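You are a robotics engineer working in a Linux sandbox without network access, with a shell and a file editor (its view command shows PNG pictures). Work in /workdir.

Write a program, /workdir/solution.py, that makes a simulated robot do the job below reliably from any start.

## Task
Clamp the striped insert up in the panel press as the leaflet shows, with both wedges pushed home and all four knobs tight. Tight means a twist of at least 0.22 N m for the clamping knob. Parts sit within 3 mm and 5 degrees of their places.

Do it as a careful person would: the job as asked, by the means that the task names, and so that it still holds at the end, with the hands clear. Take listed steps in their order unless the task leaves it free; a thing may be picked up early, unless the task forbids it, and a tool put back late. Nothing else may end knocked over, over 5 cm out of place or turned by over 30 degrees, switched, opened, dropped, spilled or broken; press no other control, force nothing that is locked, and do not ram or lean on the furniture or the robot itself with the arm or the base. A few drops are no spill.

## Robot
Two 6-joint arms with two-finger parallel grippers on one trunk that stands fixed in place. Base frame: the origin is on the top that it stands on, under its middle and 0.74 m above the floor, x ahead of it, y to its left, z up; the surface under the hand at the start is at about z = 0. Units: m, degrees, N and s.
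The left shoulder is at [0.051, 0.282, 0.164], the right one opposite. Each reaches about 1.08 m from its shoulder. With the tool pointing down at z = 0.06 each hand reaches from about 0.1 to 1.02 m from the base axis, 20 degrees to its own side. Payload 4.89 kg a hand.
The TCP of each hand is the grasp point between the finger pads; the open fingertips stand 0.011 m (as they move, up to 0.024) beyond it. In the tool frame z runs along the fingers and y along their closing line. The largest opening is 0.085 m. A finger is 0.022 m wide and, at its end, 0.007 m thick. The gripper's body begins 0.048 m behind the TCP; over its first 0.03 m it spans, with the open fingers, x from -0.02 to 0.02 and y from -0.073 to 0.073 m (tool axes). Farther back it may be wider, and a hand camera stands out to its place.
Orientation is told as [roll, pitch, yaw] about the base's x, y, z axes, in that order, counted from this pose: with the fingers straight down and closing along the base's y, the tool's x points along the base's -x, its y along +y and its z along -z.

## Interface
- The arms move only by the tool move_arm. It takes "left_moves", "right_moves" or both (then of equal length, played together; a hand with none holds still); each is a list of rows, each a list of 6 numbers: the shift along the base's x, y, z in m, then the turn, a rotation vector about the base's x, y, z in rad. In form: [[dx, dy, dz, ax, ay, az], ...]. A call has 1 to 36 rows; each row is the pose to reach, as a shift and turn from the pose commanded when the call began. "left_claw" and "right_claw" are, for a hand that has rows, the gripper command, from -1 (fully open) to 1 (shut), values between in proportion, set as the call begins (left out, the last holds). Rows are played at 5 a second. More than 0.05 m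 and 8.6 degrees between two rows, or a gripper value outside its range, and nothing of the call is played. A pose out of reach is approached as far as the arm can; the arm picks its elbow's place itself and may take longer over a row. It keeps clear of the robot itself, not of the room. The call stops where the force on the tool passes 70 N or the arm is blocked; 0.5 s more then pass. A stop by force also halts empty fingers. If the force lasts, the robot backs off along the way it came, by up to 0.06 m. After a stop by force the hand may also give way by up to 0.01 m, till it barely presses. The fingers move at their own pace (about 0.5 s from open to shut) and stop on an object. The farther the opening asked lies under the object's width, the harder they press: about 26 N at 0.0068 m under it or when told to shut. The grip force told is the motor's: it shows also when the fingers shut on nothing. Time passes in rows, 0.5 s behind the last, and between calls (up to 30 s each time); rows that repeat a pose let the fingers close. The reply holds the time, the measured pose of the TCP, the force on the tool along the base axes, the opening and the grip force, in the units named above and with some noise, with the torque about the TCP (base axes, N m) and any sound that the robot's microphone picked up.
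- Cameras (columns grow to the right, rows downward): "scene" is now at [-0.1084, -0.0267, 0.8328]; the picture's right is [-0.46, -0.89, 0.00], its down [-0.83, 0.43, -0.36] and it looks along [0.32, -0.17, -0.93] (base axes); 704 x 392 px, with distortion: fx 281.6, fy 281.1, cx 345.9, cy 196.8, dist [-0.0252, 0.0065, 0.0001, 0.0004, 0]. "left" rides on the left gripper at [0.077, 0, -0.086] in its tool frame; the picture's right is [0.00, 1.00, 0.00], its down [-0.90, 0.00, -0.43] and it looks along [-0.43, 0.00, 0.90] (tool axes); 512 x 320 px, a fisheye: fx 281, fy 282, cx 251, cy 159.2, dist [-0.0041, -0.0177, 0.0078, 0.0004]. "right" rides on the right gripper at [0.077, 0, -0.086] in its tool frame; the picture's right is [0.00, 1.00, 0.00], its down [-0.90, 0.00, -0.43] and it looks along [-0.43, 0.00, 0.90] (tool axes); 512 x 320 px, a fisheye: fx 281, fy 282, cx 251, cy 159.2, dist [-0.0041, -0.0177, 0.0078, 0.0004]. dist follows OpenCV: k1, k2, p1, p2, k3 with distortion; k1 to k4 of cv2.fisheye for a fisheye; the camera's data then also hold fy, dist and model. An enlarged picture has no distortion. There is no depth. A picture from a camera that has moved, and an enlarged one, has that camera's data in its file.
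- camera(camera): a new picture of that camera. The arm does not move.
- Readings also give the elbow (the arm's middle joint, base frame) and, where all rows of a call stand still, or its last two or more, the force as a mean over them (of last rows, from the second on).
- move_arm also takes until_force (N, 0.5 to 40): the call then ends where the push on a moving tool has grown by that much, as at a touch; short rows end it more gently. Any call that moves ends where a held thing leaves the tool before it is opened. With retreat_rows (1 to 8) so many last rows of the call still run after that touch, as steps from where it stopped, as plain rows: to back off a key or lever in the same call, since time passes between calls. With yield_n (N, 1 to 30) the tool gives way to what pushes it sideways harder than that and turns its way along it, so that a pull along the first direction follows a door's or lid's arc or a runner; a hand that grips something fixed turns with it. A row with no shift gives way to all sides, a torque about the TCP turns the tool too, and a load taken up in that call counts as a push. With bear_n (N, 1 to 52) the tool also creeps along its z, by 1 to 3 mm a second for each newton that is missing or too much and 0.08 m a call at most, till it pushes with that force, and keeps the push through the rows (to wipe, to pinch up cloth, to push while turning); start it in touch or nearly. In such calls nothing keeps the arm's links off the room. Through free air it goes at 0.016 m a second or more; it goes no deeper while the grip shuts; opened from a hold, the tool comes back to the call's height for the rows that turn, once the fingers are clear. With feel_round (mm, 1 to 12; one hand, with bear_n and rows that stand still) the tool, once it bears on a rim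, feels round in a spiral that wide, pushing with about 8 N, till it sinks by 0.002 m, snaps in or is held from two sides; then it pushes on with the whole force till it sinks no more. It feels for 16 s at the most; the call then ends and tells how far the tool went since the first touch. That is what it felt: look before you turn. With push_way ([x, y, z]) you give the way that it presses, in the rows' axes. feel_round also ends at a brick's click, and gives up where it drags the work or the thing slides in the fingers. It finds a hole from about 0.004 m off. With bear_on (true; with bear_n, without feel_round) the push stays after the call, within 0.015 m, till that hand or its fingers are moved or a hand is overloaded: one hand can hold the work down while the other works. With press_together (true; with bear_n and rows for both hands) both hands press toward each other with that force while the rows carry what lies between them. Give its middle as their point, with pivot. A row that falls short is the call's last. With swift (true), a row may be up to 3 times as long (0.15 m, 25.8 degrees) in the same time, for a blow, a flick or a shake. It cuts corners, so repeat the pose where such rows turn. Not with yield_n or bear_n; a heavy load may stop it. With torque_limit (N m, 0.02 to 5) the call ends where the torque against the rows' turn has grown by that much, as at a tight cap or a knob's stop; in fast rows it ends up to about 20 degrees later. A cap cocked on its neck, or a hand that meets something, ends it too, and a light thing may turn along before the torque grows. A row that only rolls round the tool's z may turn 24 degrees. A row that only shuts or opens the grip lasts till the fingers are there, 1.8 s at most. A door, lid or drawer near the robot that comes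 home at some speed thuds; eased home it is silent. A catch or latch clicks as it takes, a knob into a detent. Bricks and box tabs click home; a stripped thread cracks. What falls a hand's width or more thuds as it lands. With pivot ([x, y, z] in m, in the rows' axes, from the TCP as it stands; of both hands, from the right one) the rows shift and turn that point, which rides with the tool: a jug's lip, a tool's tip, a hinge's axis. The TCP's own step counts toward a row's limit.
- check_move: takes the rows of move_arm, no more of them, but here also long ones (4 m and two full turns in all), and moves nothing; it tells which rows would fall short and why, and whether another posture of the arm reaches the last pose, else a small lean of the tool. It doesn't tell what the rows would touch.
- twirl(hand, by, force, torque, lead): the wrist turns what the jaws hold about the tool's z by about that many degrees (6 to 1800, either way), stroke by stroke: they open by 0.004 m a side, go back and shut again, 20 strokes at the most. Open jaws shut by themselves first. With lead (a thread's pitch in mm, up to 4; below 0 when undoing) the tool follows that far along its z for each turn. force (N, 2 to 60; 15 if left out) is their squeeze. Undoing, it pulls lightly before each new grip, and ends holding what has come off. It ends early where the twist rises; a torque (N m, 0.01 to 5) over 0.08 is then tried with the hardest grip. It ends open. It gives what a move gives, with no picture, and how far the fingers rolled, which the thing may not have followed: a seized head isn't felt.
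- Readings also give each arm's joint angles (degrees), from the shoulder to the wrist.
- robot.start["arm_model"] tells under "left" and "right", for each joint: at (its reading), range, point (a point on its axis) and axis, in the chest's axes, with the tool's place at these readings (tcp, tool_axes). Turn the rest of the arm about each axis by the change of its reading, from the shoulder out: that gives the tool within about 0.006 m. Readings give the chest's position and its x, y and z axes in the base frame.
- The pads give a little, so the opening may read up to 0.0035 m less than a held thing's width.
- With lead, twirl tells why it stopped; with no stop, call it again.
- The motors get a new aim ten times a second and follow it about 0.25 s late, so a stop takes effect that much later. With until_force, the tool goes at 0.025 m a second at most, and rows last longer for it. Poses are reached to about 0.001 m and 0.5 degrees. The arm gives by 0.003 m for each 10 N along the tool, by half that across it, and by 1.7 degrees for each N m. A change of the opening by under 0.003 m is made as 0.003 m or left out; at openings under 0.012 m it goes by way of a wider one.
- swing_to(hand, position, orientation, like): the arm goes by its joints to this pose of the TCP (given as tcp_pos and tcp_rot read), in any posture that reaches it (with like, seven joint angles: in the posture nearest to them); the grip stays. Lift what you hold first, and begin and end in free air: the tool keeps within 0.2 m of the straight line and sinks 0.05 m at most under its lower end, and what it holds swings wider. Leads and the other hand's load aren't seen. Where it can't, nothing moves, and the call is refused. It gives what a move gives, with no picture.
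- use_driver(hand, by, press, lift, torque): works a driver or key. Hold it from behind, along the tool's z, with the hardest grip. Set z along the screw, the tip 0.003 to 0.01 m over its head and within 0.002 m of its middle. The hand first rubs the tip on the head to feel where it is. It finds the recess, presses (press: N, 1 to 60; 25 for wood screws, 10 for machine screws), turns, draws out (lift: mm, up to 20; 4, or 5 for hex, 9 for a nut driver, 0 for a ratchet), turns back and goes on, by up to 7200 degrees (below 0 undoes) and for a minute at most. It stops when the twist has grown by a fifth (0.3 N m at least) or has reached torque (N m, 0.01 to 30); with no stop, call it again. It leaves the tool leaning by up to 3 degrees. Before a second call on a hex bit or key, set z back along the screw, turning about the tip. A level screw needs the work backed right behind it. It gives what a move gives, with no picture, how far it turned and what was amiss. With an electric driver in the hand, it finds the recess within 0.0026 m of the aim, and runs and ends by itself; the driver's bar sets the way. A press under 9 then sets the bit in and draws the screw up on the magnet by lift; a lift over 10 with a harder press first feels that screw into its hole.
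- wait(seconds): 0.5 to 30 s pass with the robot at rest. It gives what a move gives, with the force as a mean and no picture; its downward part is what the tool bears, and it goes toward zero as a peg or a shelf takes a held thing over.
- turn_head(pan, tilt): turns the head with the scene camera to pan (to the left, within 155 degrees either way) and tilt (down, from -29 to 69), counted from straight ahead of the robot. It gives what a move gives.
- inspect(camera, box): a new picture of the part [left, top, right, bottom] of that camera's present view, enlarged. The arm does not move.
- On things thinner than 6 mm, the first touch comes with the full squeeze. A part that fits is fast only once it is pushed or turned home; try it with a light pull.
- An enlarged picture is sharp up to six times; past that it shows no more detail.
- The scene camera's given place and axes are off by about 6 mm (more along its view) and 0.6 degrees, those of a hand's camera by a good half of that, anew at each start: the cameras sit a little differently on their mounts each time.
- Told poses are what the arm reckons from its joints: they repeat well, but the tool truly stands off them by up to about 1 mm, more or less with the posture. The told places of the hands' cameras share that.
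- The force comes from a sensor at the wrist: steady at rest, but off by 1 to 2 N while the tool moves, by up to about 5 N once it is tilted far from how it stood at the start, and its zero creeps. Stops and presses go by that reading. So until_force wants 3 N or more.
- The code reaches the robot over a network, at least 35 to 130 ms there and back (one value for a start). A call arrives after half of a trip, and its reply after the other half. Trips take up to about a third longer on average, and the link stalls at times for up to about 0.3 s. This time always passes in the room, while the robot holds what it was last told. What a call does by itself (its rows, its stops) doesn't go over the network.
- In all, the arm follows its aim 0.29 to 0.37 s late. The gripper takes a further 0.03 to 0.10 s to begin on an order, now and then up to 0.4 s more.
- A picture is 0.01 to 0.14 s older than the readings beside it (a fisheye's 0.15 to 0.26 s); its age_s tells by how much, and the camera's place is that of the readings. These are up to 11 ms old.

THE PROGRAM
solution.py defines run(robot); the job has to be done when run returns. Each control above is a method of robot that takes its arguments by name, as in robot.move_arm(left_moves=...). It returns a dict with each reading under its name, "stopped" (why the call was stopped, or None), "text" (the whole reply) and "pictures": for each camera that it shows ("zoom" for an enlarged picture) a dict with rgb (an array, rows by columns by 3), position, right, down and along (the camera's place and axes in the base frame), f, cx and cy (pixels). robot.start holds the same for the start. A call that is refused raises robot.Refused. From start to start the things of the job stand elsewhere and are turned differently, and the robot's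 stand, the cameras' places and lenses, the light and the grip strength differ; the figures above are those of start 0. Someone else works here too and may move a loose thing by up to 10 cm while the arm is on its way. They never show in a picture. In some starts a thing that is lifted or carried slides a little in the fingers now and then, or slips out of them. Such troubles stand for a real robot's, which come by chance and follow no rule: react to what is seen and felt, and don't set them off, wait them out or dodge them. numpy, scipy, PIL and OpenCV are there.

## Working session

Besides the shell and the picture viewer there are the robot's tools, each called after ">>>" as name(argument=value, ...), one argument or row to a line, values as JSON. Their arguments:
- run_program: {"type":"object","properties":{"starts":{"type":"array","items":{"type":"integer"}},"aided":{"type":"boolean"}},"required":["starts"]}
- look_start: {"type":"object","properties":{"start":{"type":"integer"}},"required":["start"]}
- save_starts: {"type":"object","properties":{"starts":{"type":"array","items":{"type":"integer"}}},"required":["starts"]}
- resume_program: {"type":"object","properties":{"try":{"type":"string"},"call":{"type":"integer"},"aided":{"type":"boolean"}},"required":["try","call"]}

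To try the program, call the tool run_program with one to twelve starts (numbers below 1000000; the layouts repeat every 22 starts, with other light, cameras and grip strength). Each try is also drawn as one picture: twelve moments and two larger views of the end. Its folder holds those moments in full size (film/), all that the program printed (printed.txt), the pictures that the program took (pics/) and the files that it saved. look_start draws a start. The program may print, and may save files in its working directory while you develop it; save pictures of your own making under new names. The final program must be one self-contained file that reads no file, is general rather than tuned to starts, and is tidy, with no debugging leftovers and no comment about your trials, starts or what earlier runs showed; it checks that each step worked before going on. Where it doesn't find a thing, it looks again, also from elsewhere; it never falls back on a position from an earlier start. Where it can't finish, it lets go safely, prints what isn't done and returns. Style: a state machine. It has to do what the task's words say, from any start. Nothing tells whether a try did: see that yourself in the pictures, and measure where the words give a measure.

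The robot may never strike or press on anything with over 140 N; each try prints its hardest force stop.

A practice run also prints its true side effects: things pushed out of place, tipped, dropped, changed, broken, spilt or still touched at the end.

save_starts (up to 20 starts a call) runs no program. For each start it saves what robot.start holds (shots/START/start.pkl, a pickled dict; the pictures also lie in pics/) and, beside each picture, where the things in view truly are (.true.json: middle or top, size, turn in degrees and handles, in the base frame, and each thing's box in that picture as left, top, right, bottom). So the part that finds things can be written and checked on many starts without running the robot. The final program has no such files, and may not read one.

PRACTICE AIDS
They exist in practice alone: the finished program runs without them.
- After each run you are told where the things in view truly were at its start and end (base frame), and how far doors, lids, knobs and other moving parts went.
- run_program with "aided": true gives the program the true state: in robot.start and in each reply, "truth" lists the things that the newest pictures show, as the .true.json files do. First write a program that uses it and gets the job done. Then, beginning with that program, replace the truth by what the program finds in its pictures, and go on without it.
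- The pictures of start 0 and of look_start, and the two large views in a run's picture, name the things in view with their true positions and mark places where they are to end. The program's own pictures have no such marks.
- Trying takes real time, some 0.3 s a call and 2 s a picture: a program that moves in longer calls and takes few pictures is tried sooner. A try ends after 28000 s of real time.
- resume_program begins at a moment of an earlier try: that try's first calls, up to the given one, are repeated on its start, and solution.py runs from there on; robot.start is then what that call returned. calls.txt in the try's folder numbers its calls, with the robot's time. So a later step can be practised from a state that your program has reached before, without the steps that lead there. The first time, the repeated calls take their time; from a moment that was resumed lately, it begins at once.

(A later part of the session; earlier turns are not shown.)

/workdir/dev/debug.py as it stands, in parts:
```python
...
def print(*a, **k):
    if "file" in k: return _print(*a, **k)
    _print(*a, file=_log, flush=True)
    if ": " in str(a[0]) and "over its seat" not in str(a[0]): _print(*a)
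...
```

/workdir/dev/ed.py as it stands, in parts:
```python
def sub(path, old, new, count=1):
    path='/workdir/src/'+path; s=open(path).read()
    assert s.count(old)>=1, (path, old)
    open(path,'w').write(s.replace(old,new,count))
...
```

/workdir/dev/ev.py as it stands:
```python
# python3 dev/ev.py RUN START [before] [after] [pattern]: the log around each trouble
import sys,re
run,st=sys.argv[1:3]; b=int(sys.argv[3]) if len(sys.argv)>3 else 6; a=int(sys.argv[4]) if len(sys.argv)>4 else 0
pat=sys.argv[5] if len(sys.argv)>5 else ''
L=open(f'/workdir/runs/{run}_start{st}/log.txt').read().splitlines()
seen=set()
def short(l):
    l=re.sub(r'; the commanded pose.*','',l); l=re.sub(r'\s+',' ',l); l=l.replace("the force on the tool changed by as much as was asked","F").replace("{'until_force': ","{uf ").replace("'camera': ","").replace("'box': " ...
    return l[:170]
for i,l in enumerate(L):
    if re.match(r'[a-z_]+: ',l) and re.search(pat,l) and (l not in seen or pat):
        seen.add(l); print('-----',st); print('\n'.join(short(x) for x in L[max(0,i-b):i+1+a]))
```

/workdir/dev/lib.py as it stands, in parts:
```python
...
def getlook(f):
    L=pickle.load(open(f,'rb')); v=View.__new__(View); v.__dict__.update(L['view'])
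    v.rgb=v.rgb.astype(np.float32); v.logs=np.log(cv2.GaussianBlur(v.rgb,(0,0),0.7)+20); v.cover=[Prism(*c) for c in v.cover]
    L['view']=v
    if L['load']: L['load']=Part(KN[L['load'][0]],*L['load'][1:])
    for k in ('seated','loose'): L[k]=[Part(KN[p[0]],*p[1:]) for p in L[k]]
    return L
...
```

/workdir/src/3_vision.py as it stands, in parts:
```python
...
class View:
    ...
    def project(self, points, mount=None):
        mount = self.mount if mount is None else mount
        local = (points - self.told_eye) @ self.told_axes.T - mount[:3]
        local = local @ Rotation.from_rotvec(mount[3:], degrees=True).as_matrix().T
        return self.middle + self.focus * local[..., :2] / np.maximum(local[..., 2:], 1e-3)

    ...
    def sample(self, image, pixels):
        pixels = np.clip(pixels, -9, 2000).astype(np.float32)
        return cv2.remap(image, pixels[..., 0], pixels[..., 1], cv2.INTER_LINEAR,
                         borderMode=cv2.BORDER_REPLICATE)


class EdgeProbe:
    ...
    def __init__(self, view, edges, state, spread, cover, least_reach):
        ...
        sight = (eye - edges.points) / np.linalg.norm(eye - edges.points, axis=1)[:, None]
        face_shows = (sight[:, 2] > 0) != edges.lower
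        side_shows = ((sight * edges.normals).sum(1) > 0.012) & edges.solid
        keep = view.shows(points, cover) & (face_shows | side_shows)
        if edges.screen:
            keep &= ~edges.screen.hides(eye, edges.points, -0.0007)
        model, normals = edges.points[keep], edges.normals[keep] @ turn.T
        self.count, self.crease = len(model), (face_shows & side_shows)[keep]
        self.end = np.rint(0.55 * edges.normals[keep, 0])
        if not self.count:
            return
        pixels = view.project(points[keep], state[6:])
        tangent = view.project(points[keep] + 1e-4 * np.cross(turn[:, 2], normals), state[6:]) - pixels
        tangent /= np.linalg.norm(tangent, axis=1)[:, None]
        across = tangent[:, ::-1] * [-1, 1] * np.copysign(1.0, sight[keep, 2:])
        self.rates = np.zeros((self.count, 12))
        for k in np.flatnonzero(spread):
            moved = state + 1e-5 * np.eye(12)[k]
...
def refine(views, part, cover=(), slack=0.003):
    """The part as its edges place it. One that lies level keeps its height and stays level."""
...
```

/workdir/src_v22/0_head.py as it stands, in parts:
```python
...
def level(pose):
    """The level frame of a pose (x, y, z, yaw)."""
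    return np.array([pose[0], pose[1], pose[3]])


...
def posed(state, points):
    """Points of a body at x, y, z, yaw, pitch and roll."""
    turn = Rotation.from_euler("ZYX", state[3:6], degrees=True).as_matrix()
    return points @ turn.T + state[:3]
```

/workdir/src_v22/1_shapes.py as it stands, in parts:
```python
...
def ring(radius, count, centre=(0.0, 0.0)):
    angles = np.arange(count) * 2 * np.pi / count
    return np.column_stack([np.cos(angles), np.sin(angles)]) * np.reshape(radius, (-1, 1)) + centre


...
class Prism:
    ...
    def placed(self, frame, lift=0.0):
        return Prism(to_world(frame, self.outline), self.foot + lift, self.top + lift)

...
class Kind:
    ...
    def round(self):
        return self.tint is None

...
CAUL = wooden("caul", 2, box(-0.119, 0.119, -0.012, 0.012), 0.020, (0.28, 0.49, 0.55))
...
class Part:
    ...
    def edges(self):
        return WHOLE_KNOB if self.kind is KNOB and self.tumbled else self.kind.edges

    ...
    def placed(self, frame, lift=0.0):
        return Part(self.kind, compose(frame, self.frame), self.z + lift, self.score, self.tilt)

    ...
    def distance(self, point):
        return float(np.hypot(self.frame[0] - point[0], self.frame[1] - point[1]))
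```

View /tmp/a.png

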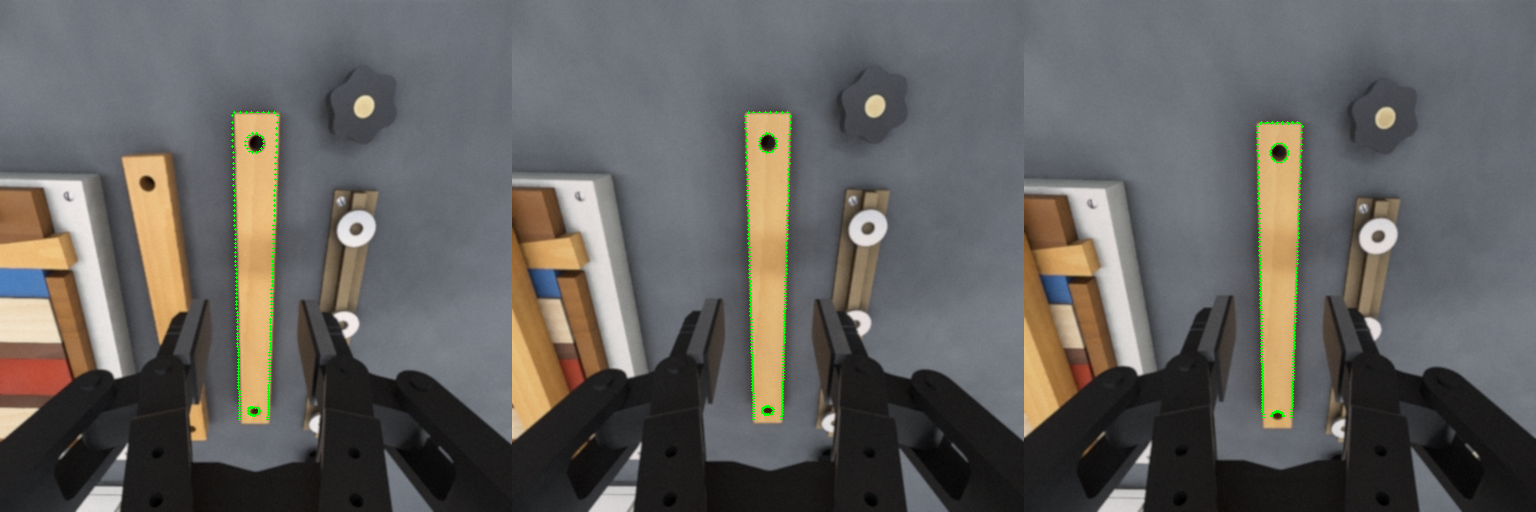

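```bash
cd /workdir/dev; sed -n '/^class Edges/,/^class Kind/p' ../src/1_shapes.py | head -60; sed -n '/^def wooden/,/^KINDS/p' ../src/1_shapes.py; cat > t_w.py <<'EOF'
from lib import *
for run,cs in (('034_start34',(269,302,316,330,336,339,341)),):
  for c in cs:
    L=getlook(f'/workdir/runs/{run}/look_{c}.pkl'); v=L['view']
    if L['load']: P=L['load'].placed(level(L['pose']),L['pose'][2])
    else: P=min((p for p in L['loose'] if p.kind is CAUL),key=lambda p:p.distance(L['pose']))
    P=refine([v],P,(),.002)
    s=min((-1,1),key=lambda s:np.linalg.norm(posed(P.state,np.array([s*.104,0,.02]))-v.eye))
    out=[]
    for ax in (0,1):
        t=np.arange(-.009,.009,.00005); pts=np.tile([s*.104,0,.02],(len(t),1)); pts[:,ax]+=t
        g=v.sample(v.logs,v.project(posed(P.state,pts))[None])[0].sum(1); d=np.gradient(ndimage.gaussian_filter1d(g,3))
        out.append((round(t[d.argmin()]*1e3,2),round(t[d.argmax()]*1e3,2)))
    print(c,round(P.score,2),s,out)
EOF
python3 t_w.py | sed 's/np.float64//g'
```

```text
class Edges:
    """Points on the edges of a model, with level normals that point out of the material.

    A solid edge is a mere crease where both of its faces show. A plain model has one colour throughout.
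    The screen is a body of the model that may hide its other edges.
    """

    def __init__(self, plain=True, screen=None):
        self.plain, self.screen = plain, screen
        self.points, self.normals = np.zeros((0, 3)), np.zeros((0, 3))
        self.lower, self.solid = np.zeros(0, bool), np.zeros(0, bool)

    def add(self, outline, top, foot=None, spacing=0.005):
        points, normals = along_outline(outline, spacing)
        for z, lower in ((top, False), (foot, True)):
            if z is not None:
                self.points = np.vstack([self.points, np.insert(points, 2, z, axis=1)])
                self.normals = np.vstack([self.normals, np.insert(normals, 2, 0.0, axis=1)])
                self.lower = np.r_[self.lower, np.full(len(points), lower)]
                self.solid = np.r_[self.solid, np.full(len(points), None not in (top, foot))]
        return self

    def keep(self, which):
        self.points, self.normals = self.points[which], self.normals[which]
        self.lower, self.solid = self.lower[which], self.solid[which]


@dataclass(eq=False)
class Kind:
def wooden(name, count, outline, height, tint, period=180.0):
    """tint: log ratios of red to green, green to blue and green to the bench's green."""
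    spacing = 0.002 if period == 360 else 0.003
    return Kind(name, count, outline, height, tint, period, Edges().add(outline, height, 0.0, spacing))


MAPLE = wooden("maple stave", 2, box(-0.085, 0.085, -0.017, 0.017), 0.014, (0.14, 0.23, 0.72))
PADAUK = wooden("padauk stave", 1, box(-0.085, 0.085, -0.017, 0.017), 0.014, (0.78, 0.25, -0.20))
WALNUT = wooden("walnut strip", 2, box(-0.085, 0.085, -0.007, 0.007), 0.014, (0.31, 0.20, -0.19))
BAR = wooden("pressure bar", 1, box(-0.085, 0.085, -0.010, 0.010), 0.012, (-0.42, -0.34, 0.14))
CAUL = wooden("caul", 2, box(-0.119, 0.119, -0.012, 0.012), 0.020, (0.28, 0.49, 0.55))
WEDGE = wooden("wedge", 2, np.array([(-0.035, -0.005), (0.035, -0.01), (0.035, 0.01), (-0.035, 0.005)]),
               0.012, (0.29, 0.51, 0.48), period=360.0)
WASHER = Kind("washer", 4, ring(0.012, 40), 0.003, period=1.0)
KNOB = Kind("knob", 4, ring(0.018, 12), 0.024, period=60.0)
KINDS = (MAPLE, PADAUK, WALNUT, BAR, CAUL, WEDGE, WASHER, KNOB)
269 0.61 -1 [((-3.8), (4.3)), ((-3.75), (4.0))]
302 0.59 -1 [((-3.8), (4.05)), ((-3.7), (3.85))]
316 0.62 -1 [((-3.7), (4.35)), ((-3.55), (3.85))]
330 0.9 -1 [((-4.9), (3.25)), ((-4.0), (4.3))]
336 0.61 -1 [((-4.55), (4.7)), ((-4.6), (4.6))]
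339 0.56 -1 [((-2.45), (4.6)), ((-4.6), (4.6))]
341 0.52 -1 [((-1.4), (4.6)), ((-4.55), (4.65))]
```

```bash
cd /workdir; sed -n '/^KINDS/,/^class Part/p' src/1_shapes.py | head -30; python3 dev/ev.py 034 39 4 0 padauk | head -14; python3 dev/ev.py 034 38 9 0 maple | head -12;  python3 dev/ev.py 034 41 9 0 maple | head -12
```

```text
KINDS = (MAPLE, PADAUK, WALNUT, BAR, CAUL, WEDGE, WASHER, KNOB)

STUD_X, STUD_Y, STUD_TOP = 0.104, 0.060, 0.0685
PLATE_TOP, FENCE_TOP, FENCE_X = 0.024, 0.035, 0.078
RAIL_TOP = 0.011
STAR = ring(0.0168 + 0.0015 * np.cos(np.arange(48) * np.pi / 4), 48)

for _x in (-STUD_X, STUD_X):
    CAUL.edges.add(ring(0.005, 16, (_x, 0.0))[::-1], CAUL.height)
WASHER.edges.add(ring(0.01208, 40), WASHER.height).add(ring(0.00425, 24)[::-1], WASHER.height)
KNOB.edges.add(STAR, KNOB.height).add(ring(0.005, 48)[::-1], KNOB.height)
WHOLE_KNOB = Edges(plain=False, screen=Prism(ring(0.016, 12), 0.012, KNOB.height))
WHOLE_KNOB.add(STAR, KNOB.height, 0.012).add(ring(0.005, 24)[::-1], KNOB.height)
WHOLE_KNOB.add(ring(0.0085, 24), 0.012, 0.0).add(ring(0.004, 16)[::-1], None, 0.0)

# The press. Its frame lies on the bench amid the four studs, x towards the back fence.
PLATE = box(-0.122, 0.124, -0.114, 0.114)
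SIDE_FENCE = box(-0.066, 0.092, 0.086, 0.097)
BLOCK = np.array([(-0.118, 0.041), (-0.0837, 0.041), (-0.091, 0.092), (-0.118, 0.092)])
STUDS = [(x, y) for x in (STUD_X, -STUD_X) for y in (STUD_Y, -STUD_Y)]
PRESS_BODY = [Prism(PLATE, 0.0, PLATE_TOP),
              Prism(box(FENCE_X, 0.092, -0.097, 0.097), PLATE_TOP, FENCE_TOP),
              *(Prism(o, PLATE_TOP, FENCE_TOP) for o in (SIDE_FENCE, mirrored(SIDE_FENCE))),
              *(Prism(o, PLATE_TOP, 0.036) for o in (BLOCK, mirrored(BLOCK))),
              *(Prism(ring(0.0042, 8, stud), PLATE_TOP, STUD_TOP) for stud in STUDS)]
PRESS_EDGES = Edges(plain=False).add(PLATE, PLATE_TOP).add(
    np.array([(-0.066, -0.097), (0.092, -0.097), (0.092, 0.097), (-0.066, 0.097),
              (-0.066, 0.086), (FENCE_X, 0.086), (FENCE_X, -0.086), (-0.066, -0.086)]),
    FENCE_TOP, PLATE_TOP, 0.004)
for _outline in (BLOCK, mirrored(BLOCK)):
----- 39
 # 109 r 8 [ 0.4665 -0.1393 0.115 0.6002] err [ 0. -1.1 -2.4] [-0.1, 0.2] F [-0.6 0.1 -0.7] w 0.0519 g 0.0 
== approach padauk stave call 109 t 217 cpu 39
 # 111 r 15 [ 0.4672 -0.1513 0.1124 90.4306] 0.043 err [0.6 0.2 0. ] [0.3, -0.2] F [-0.3 0. 0. ] w 0.0429 g 0.1 
 # 112 inspect {'right', [102, 0, 398, 268]}
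approach: the padauk stave isn't where it was seen
----- 39
== close_in padauk stave call 126 t 235 cpu 43
 # 128 r 7 [ 0.4739 -0.2045 0.0574 90.5491] 0.043 err [0.2 0.8 0.3] [-0.1, 0.1] F [ 0.2 0.3 -0.2] w 0.0435 g 0.0 
== pick padauk stave call 128 t 239 cpu 45
 # 129 r 8 [ 0.4739 -0.2045 0.0274 90.5491] {uf 6.0} err [-0.1 0.5 9.5] [-0.1, 0.1] F [-0.1 -0.1 0. ] w 0.0435 g 0.1 stopped in row 8 (right hand): F
pick: the fingers met something beside the padauk stave
----- 38
 # 221 l 29 [ 0.1995 -0.0588 0.0772 -89.5942] err [0.5 0.3 1.7] [0.3, -0.6] F [1. 2. 4.8] w 0.0341 g 39.5 
== seat maple stave call 221 t 390 cpu 48
 # 222 inspect {'left', [142, 0, 359, 249]}
 fit fit_held d [-0.06 0.58 0.15 -1.1 -0.02 0. ] sup 0.27 64
 fit fit_held d [ 0.02 0.55 0.11 -0.76 -0.09 0. ] sup 0.3 66
 fit fit_held d [-0.03 0.59 0.07 -0.74 -0.09 0. ] sup 0.26 58
 fit fit_held d [ 0.01 -0.18 -0.7 -1.39 -4.89 0. ] sup 0.43 60
 fit fit_held d [ 0.04 0.1 1.82 -0.47 -4.04 0. ] sup 0.33 51
 fit fit_held d [-0.1 0.69 -0.06 -0.82 1.27 0. ] sup 0.33 63
seat: the maple stave doesn't show in the hand as it should
----- 41
 # 171 l 1 [ 0.2514 -0.1086 0.0779 -89.8511] err [ 0.6 -0.2 0.9] [0.4, -0.5] F [0.7 0.7 1.3] w 0.034 g 37.9 
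== seat maple stave call 171 t 323 cpu 37
 # 172 inspect {'left', [141, 0, 357, 248]}
 fit fit_held d [ 0.09 -0.56 0.18 0.82 -0.37 0. ] sup 0.38 60
 fit fit_held d [-0.06 -0.66 0.07 0.61 0.15 0. ] sup 0.29 58
 fit fit_held d [-0.07 -0.54 0.04 0.36 0.05 0. ] sup 0.36 47
 fit fit_held d [ 0.02 -0.27 1.46 0.53 -3.31 0. ] sup 0.39 62
 fit fit_held d [ 0.05 -0. 2.05 0.24 -5.12 0. ] sup 0.51 47
 fit fit_held d [-0.06 -0.09 -1.1 0.15 4.34 0. ] sup 0.4 58
seat: the maple stave doesn't show in the hand as it should
```

```bash
cd /workdir && cat > /tmp/e.py <<'EOF'
from ed import *
sub('1_shapes.py','ring(0.005, 16, (_x, 0.0))[::-1]','ring(0.0046, 16, (_x, 0.0))[::-1]')
sub('3_vision.py','''        self.end = np.rint(0.55 * edges.normals[keep, 0])
''','''        self.end = (np.rint(0.55 * edges.normals[:, 0]) * (edges.solid | ~(edges.plain & edges.solid.any())))[keep]
''')
EOF
PYTHONPATH=dev:$PYTHONPATH python3 /tmp/e.py; python3 dev/lint.py; cd dev; python3 t_w.py | cut -c1-12 | tr '\n' ' '; python3 show.py /tmp/a.png 4 0.75 034_start38:222 034_start41:172 034_start39:112 034_start39:126; grep -vE "fit " ../runs/034_start39/log.txt | awk '/call 9[0-9] t/{p=1} p' | head -42 | sed 's/  */ /g' | cut -c1-140
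```

```text
2253 lines; long: []
269 0.97 -1  302 0.98 -1  316 0.97 -1  330 0.97 -1  336 0.67 -1  339 0.67 -1  341 0.6 -1 [ == let_go walnut strip call 91 t 186 cpu 34
 # 92 r 1 [ 0.3231 -0.1088 0.0527 -90.3 ] 0.0194 err [ 0. -0.1 -0.1] [0.0, 0.1] F [-0.3 0.3 -0.2] w 0.0188 g 0.1 
 # 93 r 7 [ 0.3231 -0.1088 0.115 -90.3 ] err [-0.4 0.1 -0.2] [0.0, 0.1] F [-0.3 0. -0.2] w 0.0188 g 0.1 
== push_up walnut strip call 93 t 189 cpu 34
 # 95 r 7 [ 0.2978 -0.1198 0.0717 -89.882 ] 0.0 err [-0.3 0.1 0.3] [0.0, 0.1] F [-0.1 0. -0.3] w 0.0 g 23.8 
 # 96 r 5 [ 0.2978 -0.1198 0.0517 -89.882 ] {'until_force': 6.0} err [-0.4 0.2 0.4] [0.0, 0.1] F [-0.2 -0.4 0.1] w 0.0 g 22.8 
 # 97 r 9 [ 0.3243 -0.1198 0.0517 -89.882 ] {'until_force': 15.0} err [-2.4 0.1 0.3] [-0.3, 0.1] F [-8.2 0.5 1.6] w 0.0 g 23.1 
 # 98 r 1 [ 0.3163 -0.1198 0.0517 -89.882 ] err [ 0.5 -0. 0.4] [0.0, 0.1] F [-0.3 0. 0. ] w 0.0 g 23.2 
 # 99 r 7 [ 0.3163 -0.1198 0.115 -89.882 ] err [ 0. -0.1 0.2] [0.0, 0.1] F [ 0. 0.2 -0.6] w 0.0 g 23.2 
== check walnut strip call 99 t 199 cpu 34
 # 100 inspect {'camera': 'right', 'box': [246, 0, 340, 270]}
== tick_off walnut strip call 100 t 199 cpu 34
== approach padauk stave call 100 t 199 cpu 34
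 # 102 r 16 [ 0.455 -0.1405 0.1198 0.4957] 0.052 err [-0.1 0.7 0.1] [-0.1, 0.2] F [-0.4 -0.1 -0.4] w 0.0519 g 0.1 
 # 103 inspect {'camera': 'right', 'box': [103, 0, 396, 256]}
== close_in padauk stave call 103 t 205 cpu 37
 # 105 r 6 [ 0.4551 -0.1404 0.0648 0.4306] 0.052 err [-0.1 0.4 -0.3] [-0.1, 0.2] F [-0.5 0.4 0.2] w 0.0519 g 0.0 
== draw_clear padauk stave call 105 t 209 cpu 39
 # 106 r 5 [ 0.4551 -0.1404 0.0428 0.4306] {'until_force': 8.0} err [-0.1 0.8 0.5] [-0.1, 0.2] F [-0.5 0. 0. ] w 0.0519 g 0.1 
 # 107 r 4 [ 0.4551 -0.1404 0.0328 0.4306] {'until_force': 6.0} err [-0.2 0.6 1.9] [0.0, 0.1] F [-1.4 -0.7 4.2] w 0.0519 g 0.0 
 # 108 r 6 [ 0.4671 -0.1403 0.0328 0.4306] {'bear_n': 8.0} err [-0.6 1. 1.5] [-0.1, 0.2] F [-4.3 -0.5 8.7] w 0.0525 g 1.4 
 # 109 r 8 [ 0.4665 -0.1393 0.115 0.6002] err [ 0. -1.1 -2.4] [-0.1, 0.2] F [-0.6 0.1 -0.7] w 0.0519 g 0.0 
== approach padauk stave call 109 t 217 cpu 39
 # 111 r 15 [ 0.4672 -0.1513 0.1124 90.4306] 0.043 err [0.6 0.2 0. ] [0.3, -0.2] F [-0.3 0. 0. ] w 0.0429 g 0.1 
 # 112 inspect {'camera': 'right', 'box': [102, 0, 398, 268]}
approach: the padauk stave isn't where it was seen
== recover padauk stave call 112 t 221 cpu 39
 # 114 r 2 [ 0.4678 -0.1511 0.115 90.1005] err [-0.3 -0.1 0.4] [-0.2, 0.3] F [-0.4 0.3 -0.3] w 0.0429 g 0.1 
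== search padauk stave call 114 t 223 cpu 39
 # 116 r 7 [ 0.4671 -0.1403 0.22 90. ] 0.085 err [ 0. -0.3 0. ] [-0.2, 0.3] F [-0.2 0.3 -0.7] w 0.0853 g 0.1 
 # 117 inspect {'camera': 'right', 'box': [80, 0, 422, 254]}
 # 119 r 4 [ 0.4171 -0.1803 0.22 90. ] err [-0.2 0.2 0.2] [-0.2, 0.3] F [ 0.1 0.6 -0.2] w 0.0853 g 0.1 
 # 120 inspect {'camera': 'right', 'box': [57, 0, 382, 272]}
 # 122 r 5 [ 0.5171 -0.1803 0.22 90. ] err [-0.1 0.4 -0.2] [-0.1, 0.3] F [-0.5 0.4 -0.4] w 0.0853 g 0.0 
 # 123 inspect {'camera': 'right', 'box': [119, 0, 445, 272]}
== approach padauk stave call 123 t 229 cpu 41
 # 125 r 8 [ 0.4742 -0.2044 0.1124 90.5818] 0.043 err [0. 0.2 0.4] [-0.1, 0.1] F [-0.4 0.3 -0.8] w 0.0435 g 0.1 
 # 126 inspect {'camera': 'right', 'box': [103, 0, 398, 269]}
== close_in padauk stave call 126 t 235 cpu 43
 # 128 r 7 [ 0.4739 -0.2045 0.0574 90.5491] 0.043 err [0.2 0.8 0.3] [-0.1, 0.1] F [ 0.2 0.3 -0.2] w 0.0435 g 0.0 
== pick padauk stave call 128 t 239 cpu 45
 # 129 r 8 [ 0.4739 -0.2045 0.0274 90.5491] {'until_force': 6.0} err [-0.1 0.5 9.5] [-0.1, 0.1] F [-0.1 -0.1 0. ] w 0.0435 g 0.1 stopped in 
```

View /tmp/a.png

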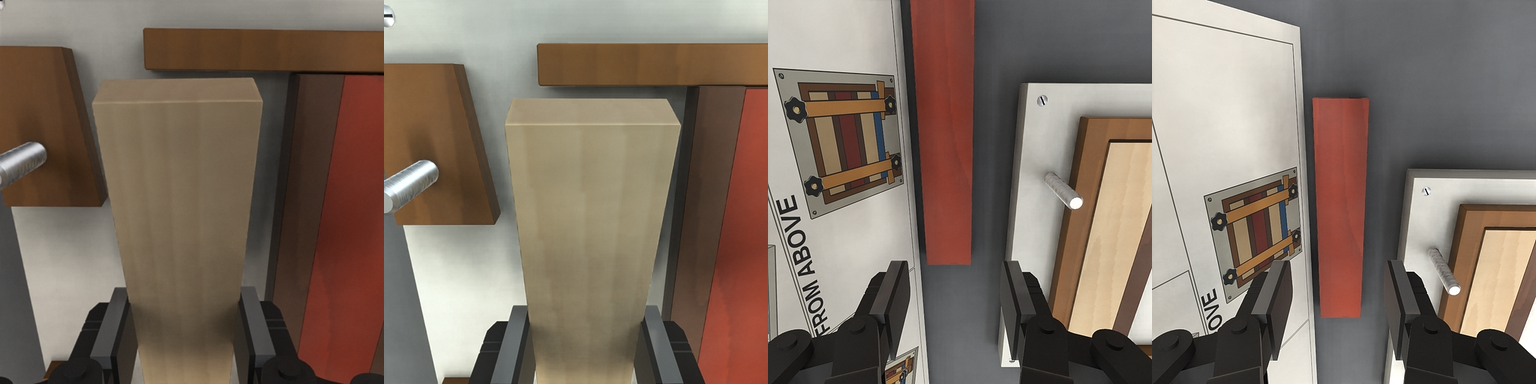

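```bash
cd /workdir && cp -r src src_v23 && ./build.sh && python3 dev/lint.py; wc -l solution.py; cat build.sh
```

```text
2253 lines; long: []
2253 solution.py
#!/bin/bash
# ./build.sh [extra files]: concatenates src/*.py and extras into solution.py
cd /workdir; cat src/*.py "$@" > solution.py; python3 -c "import ast;ast.parse(open('/workdir/solution.py').read())"
```

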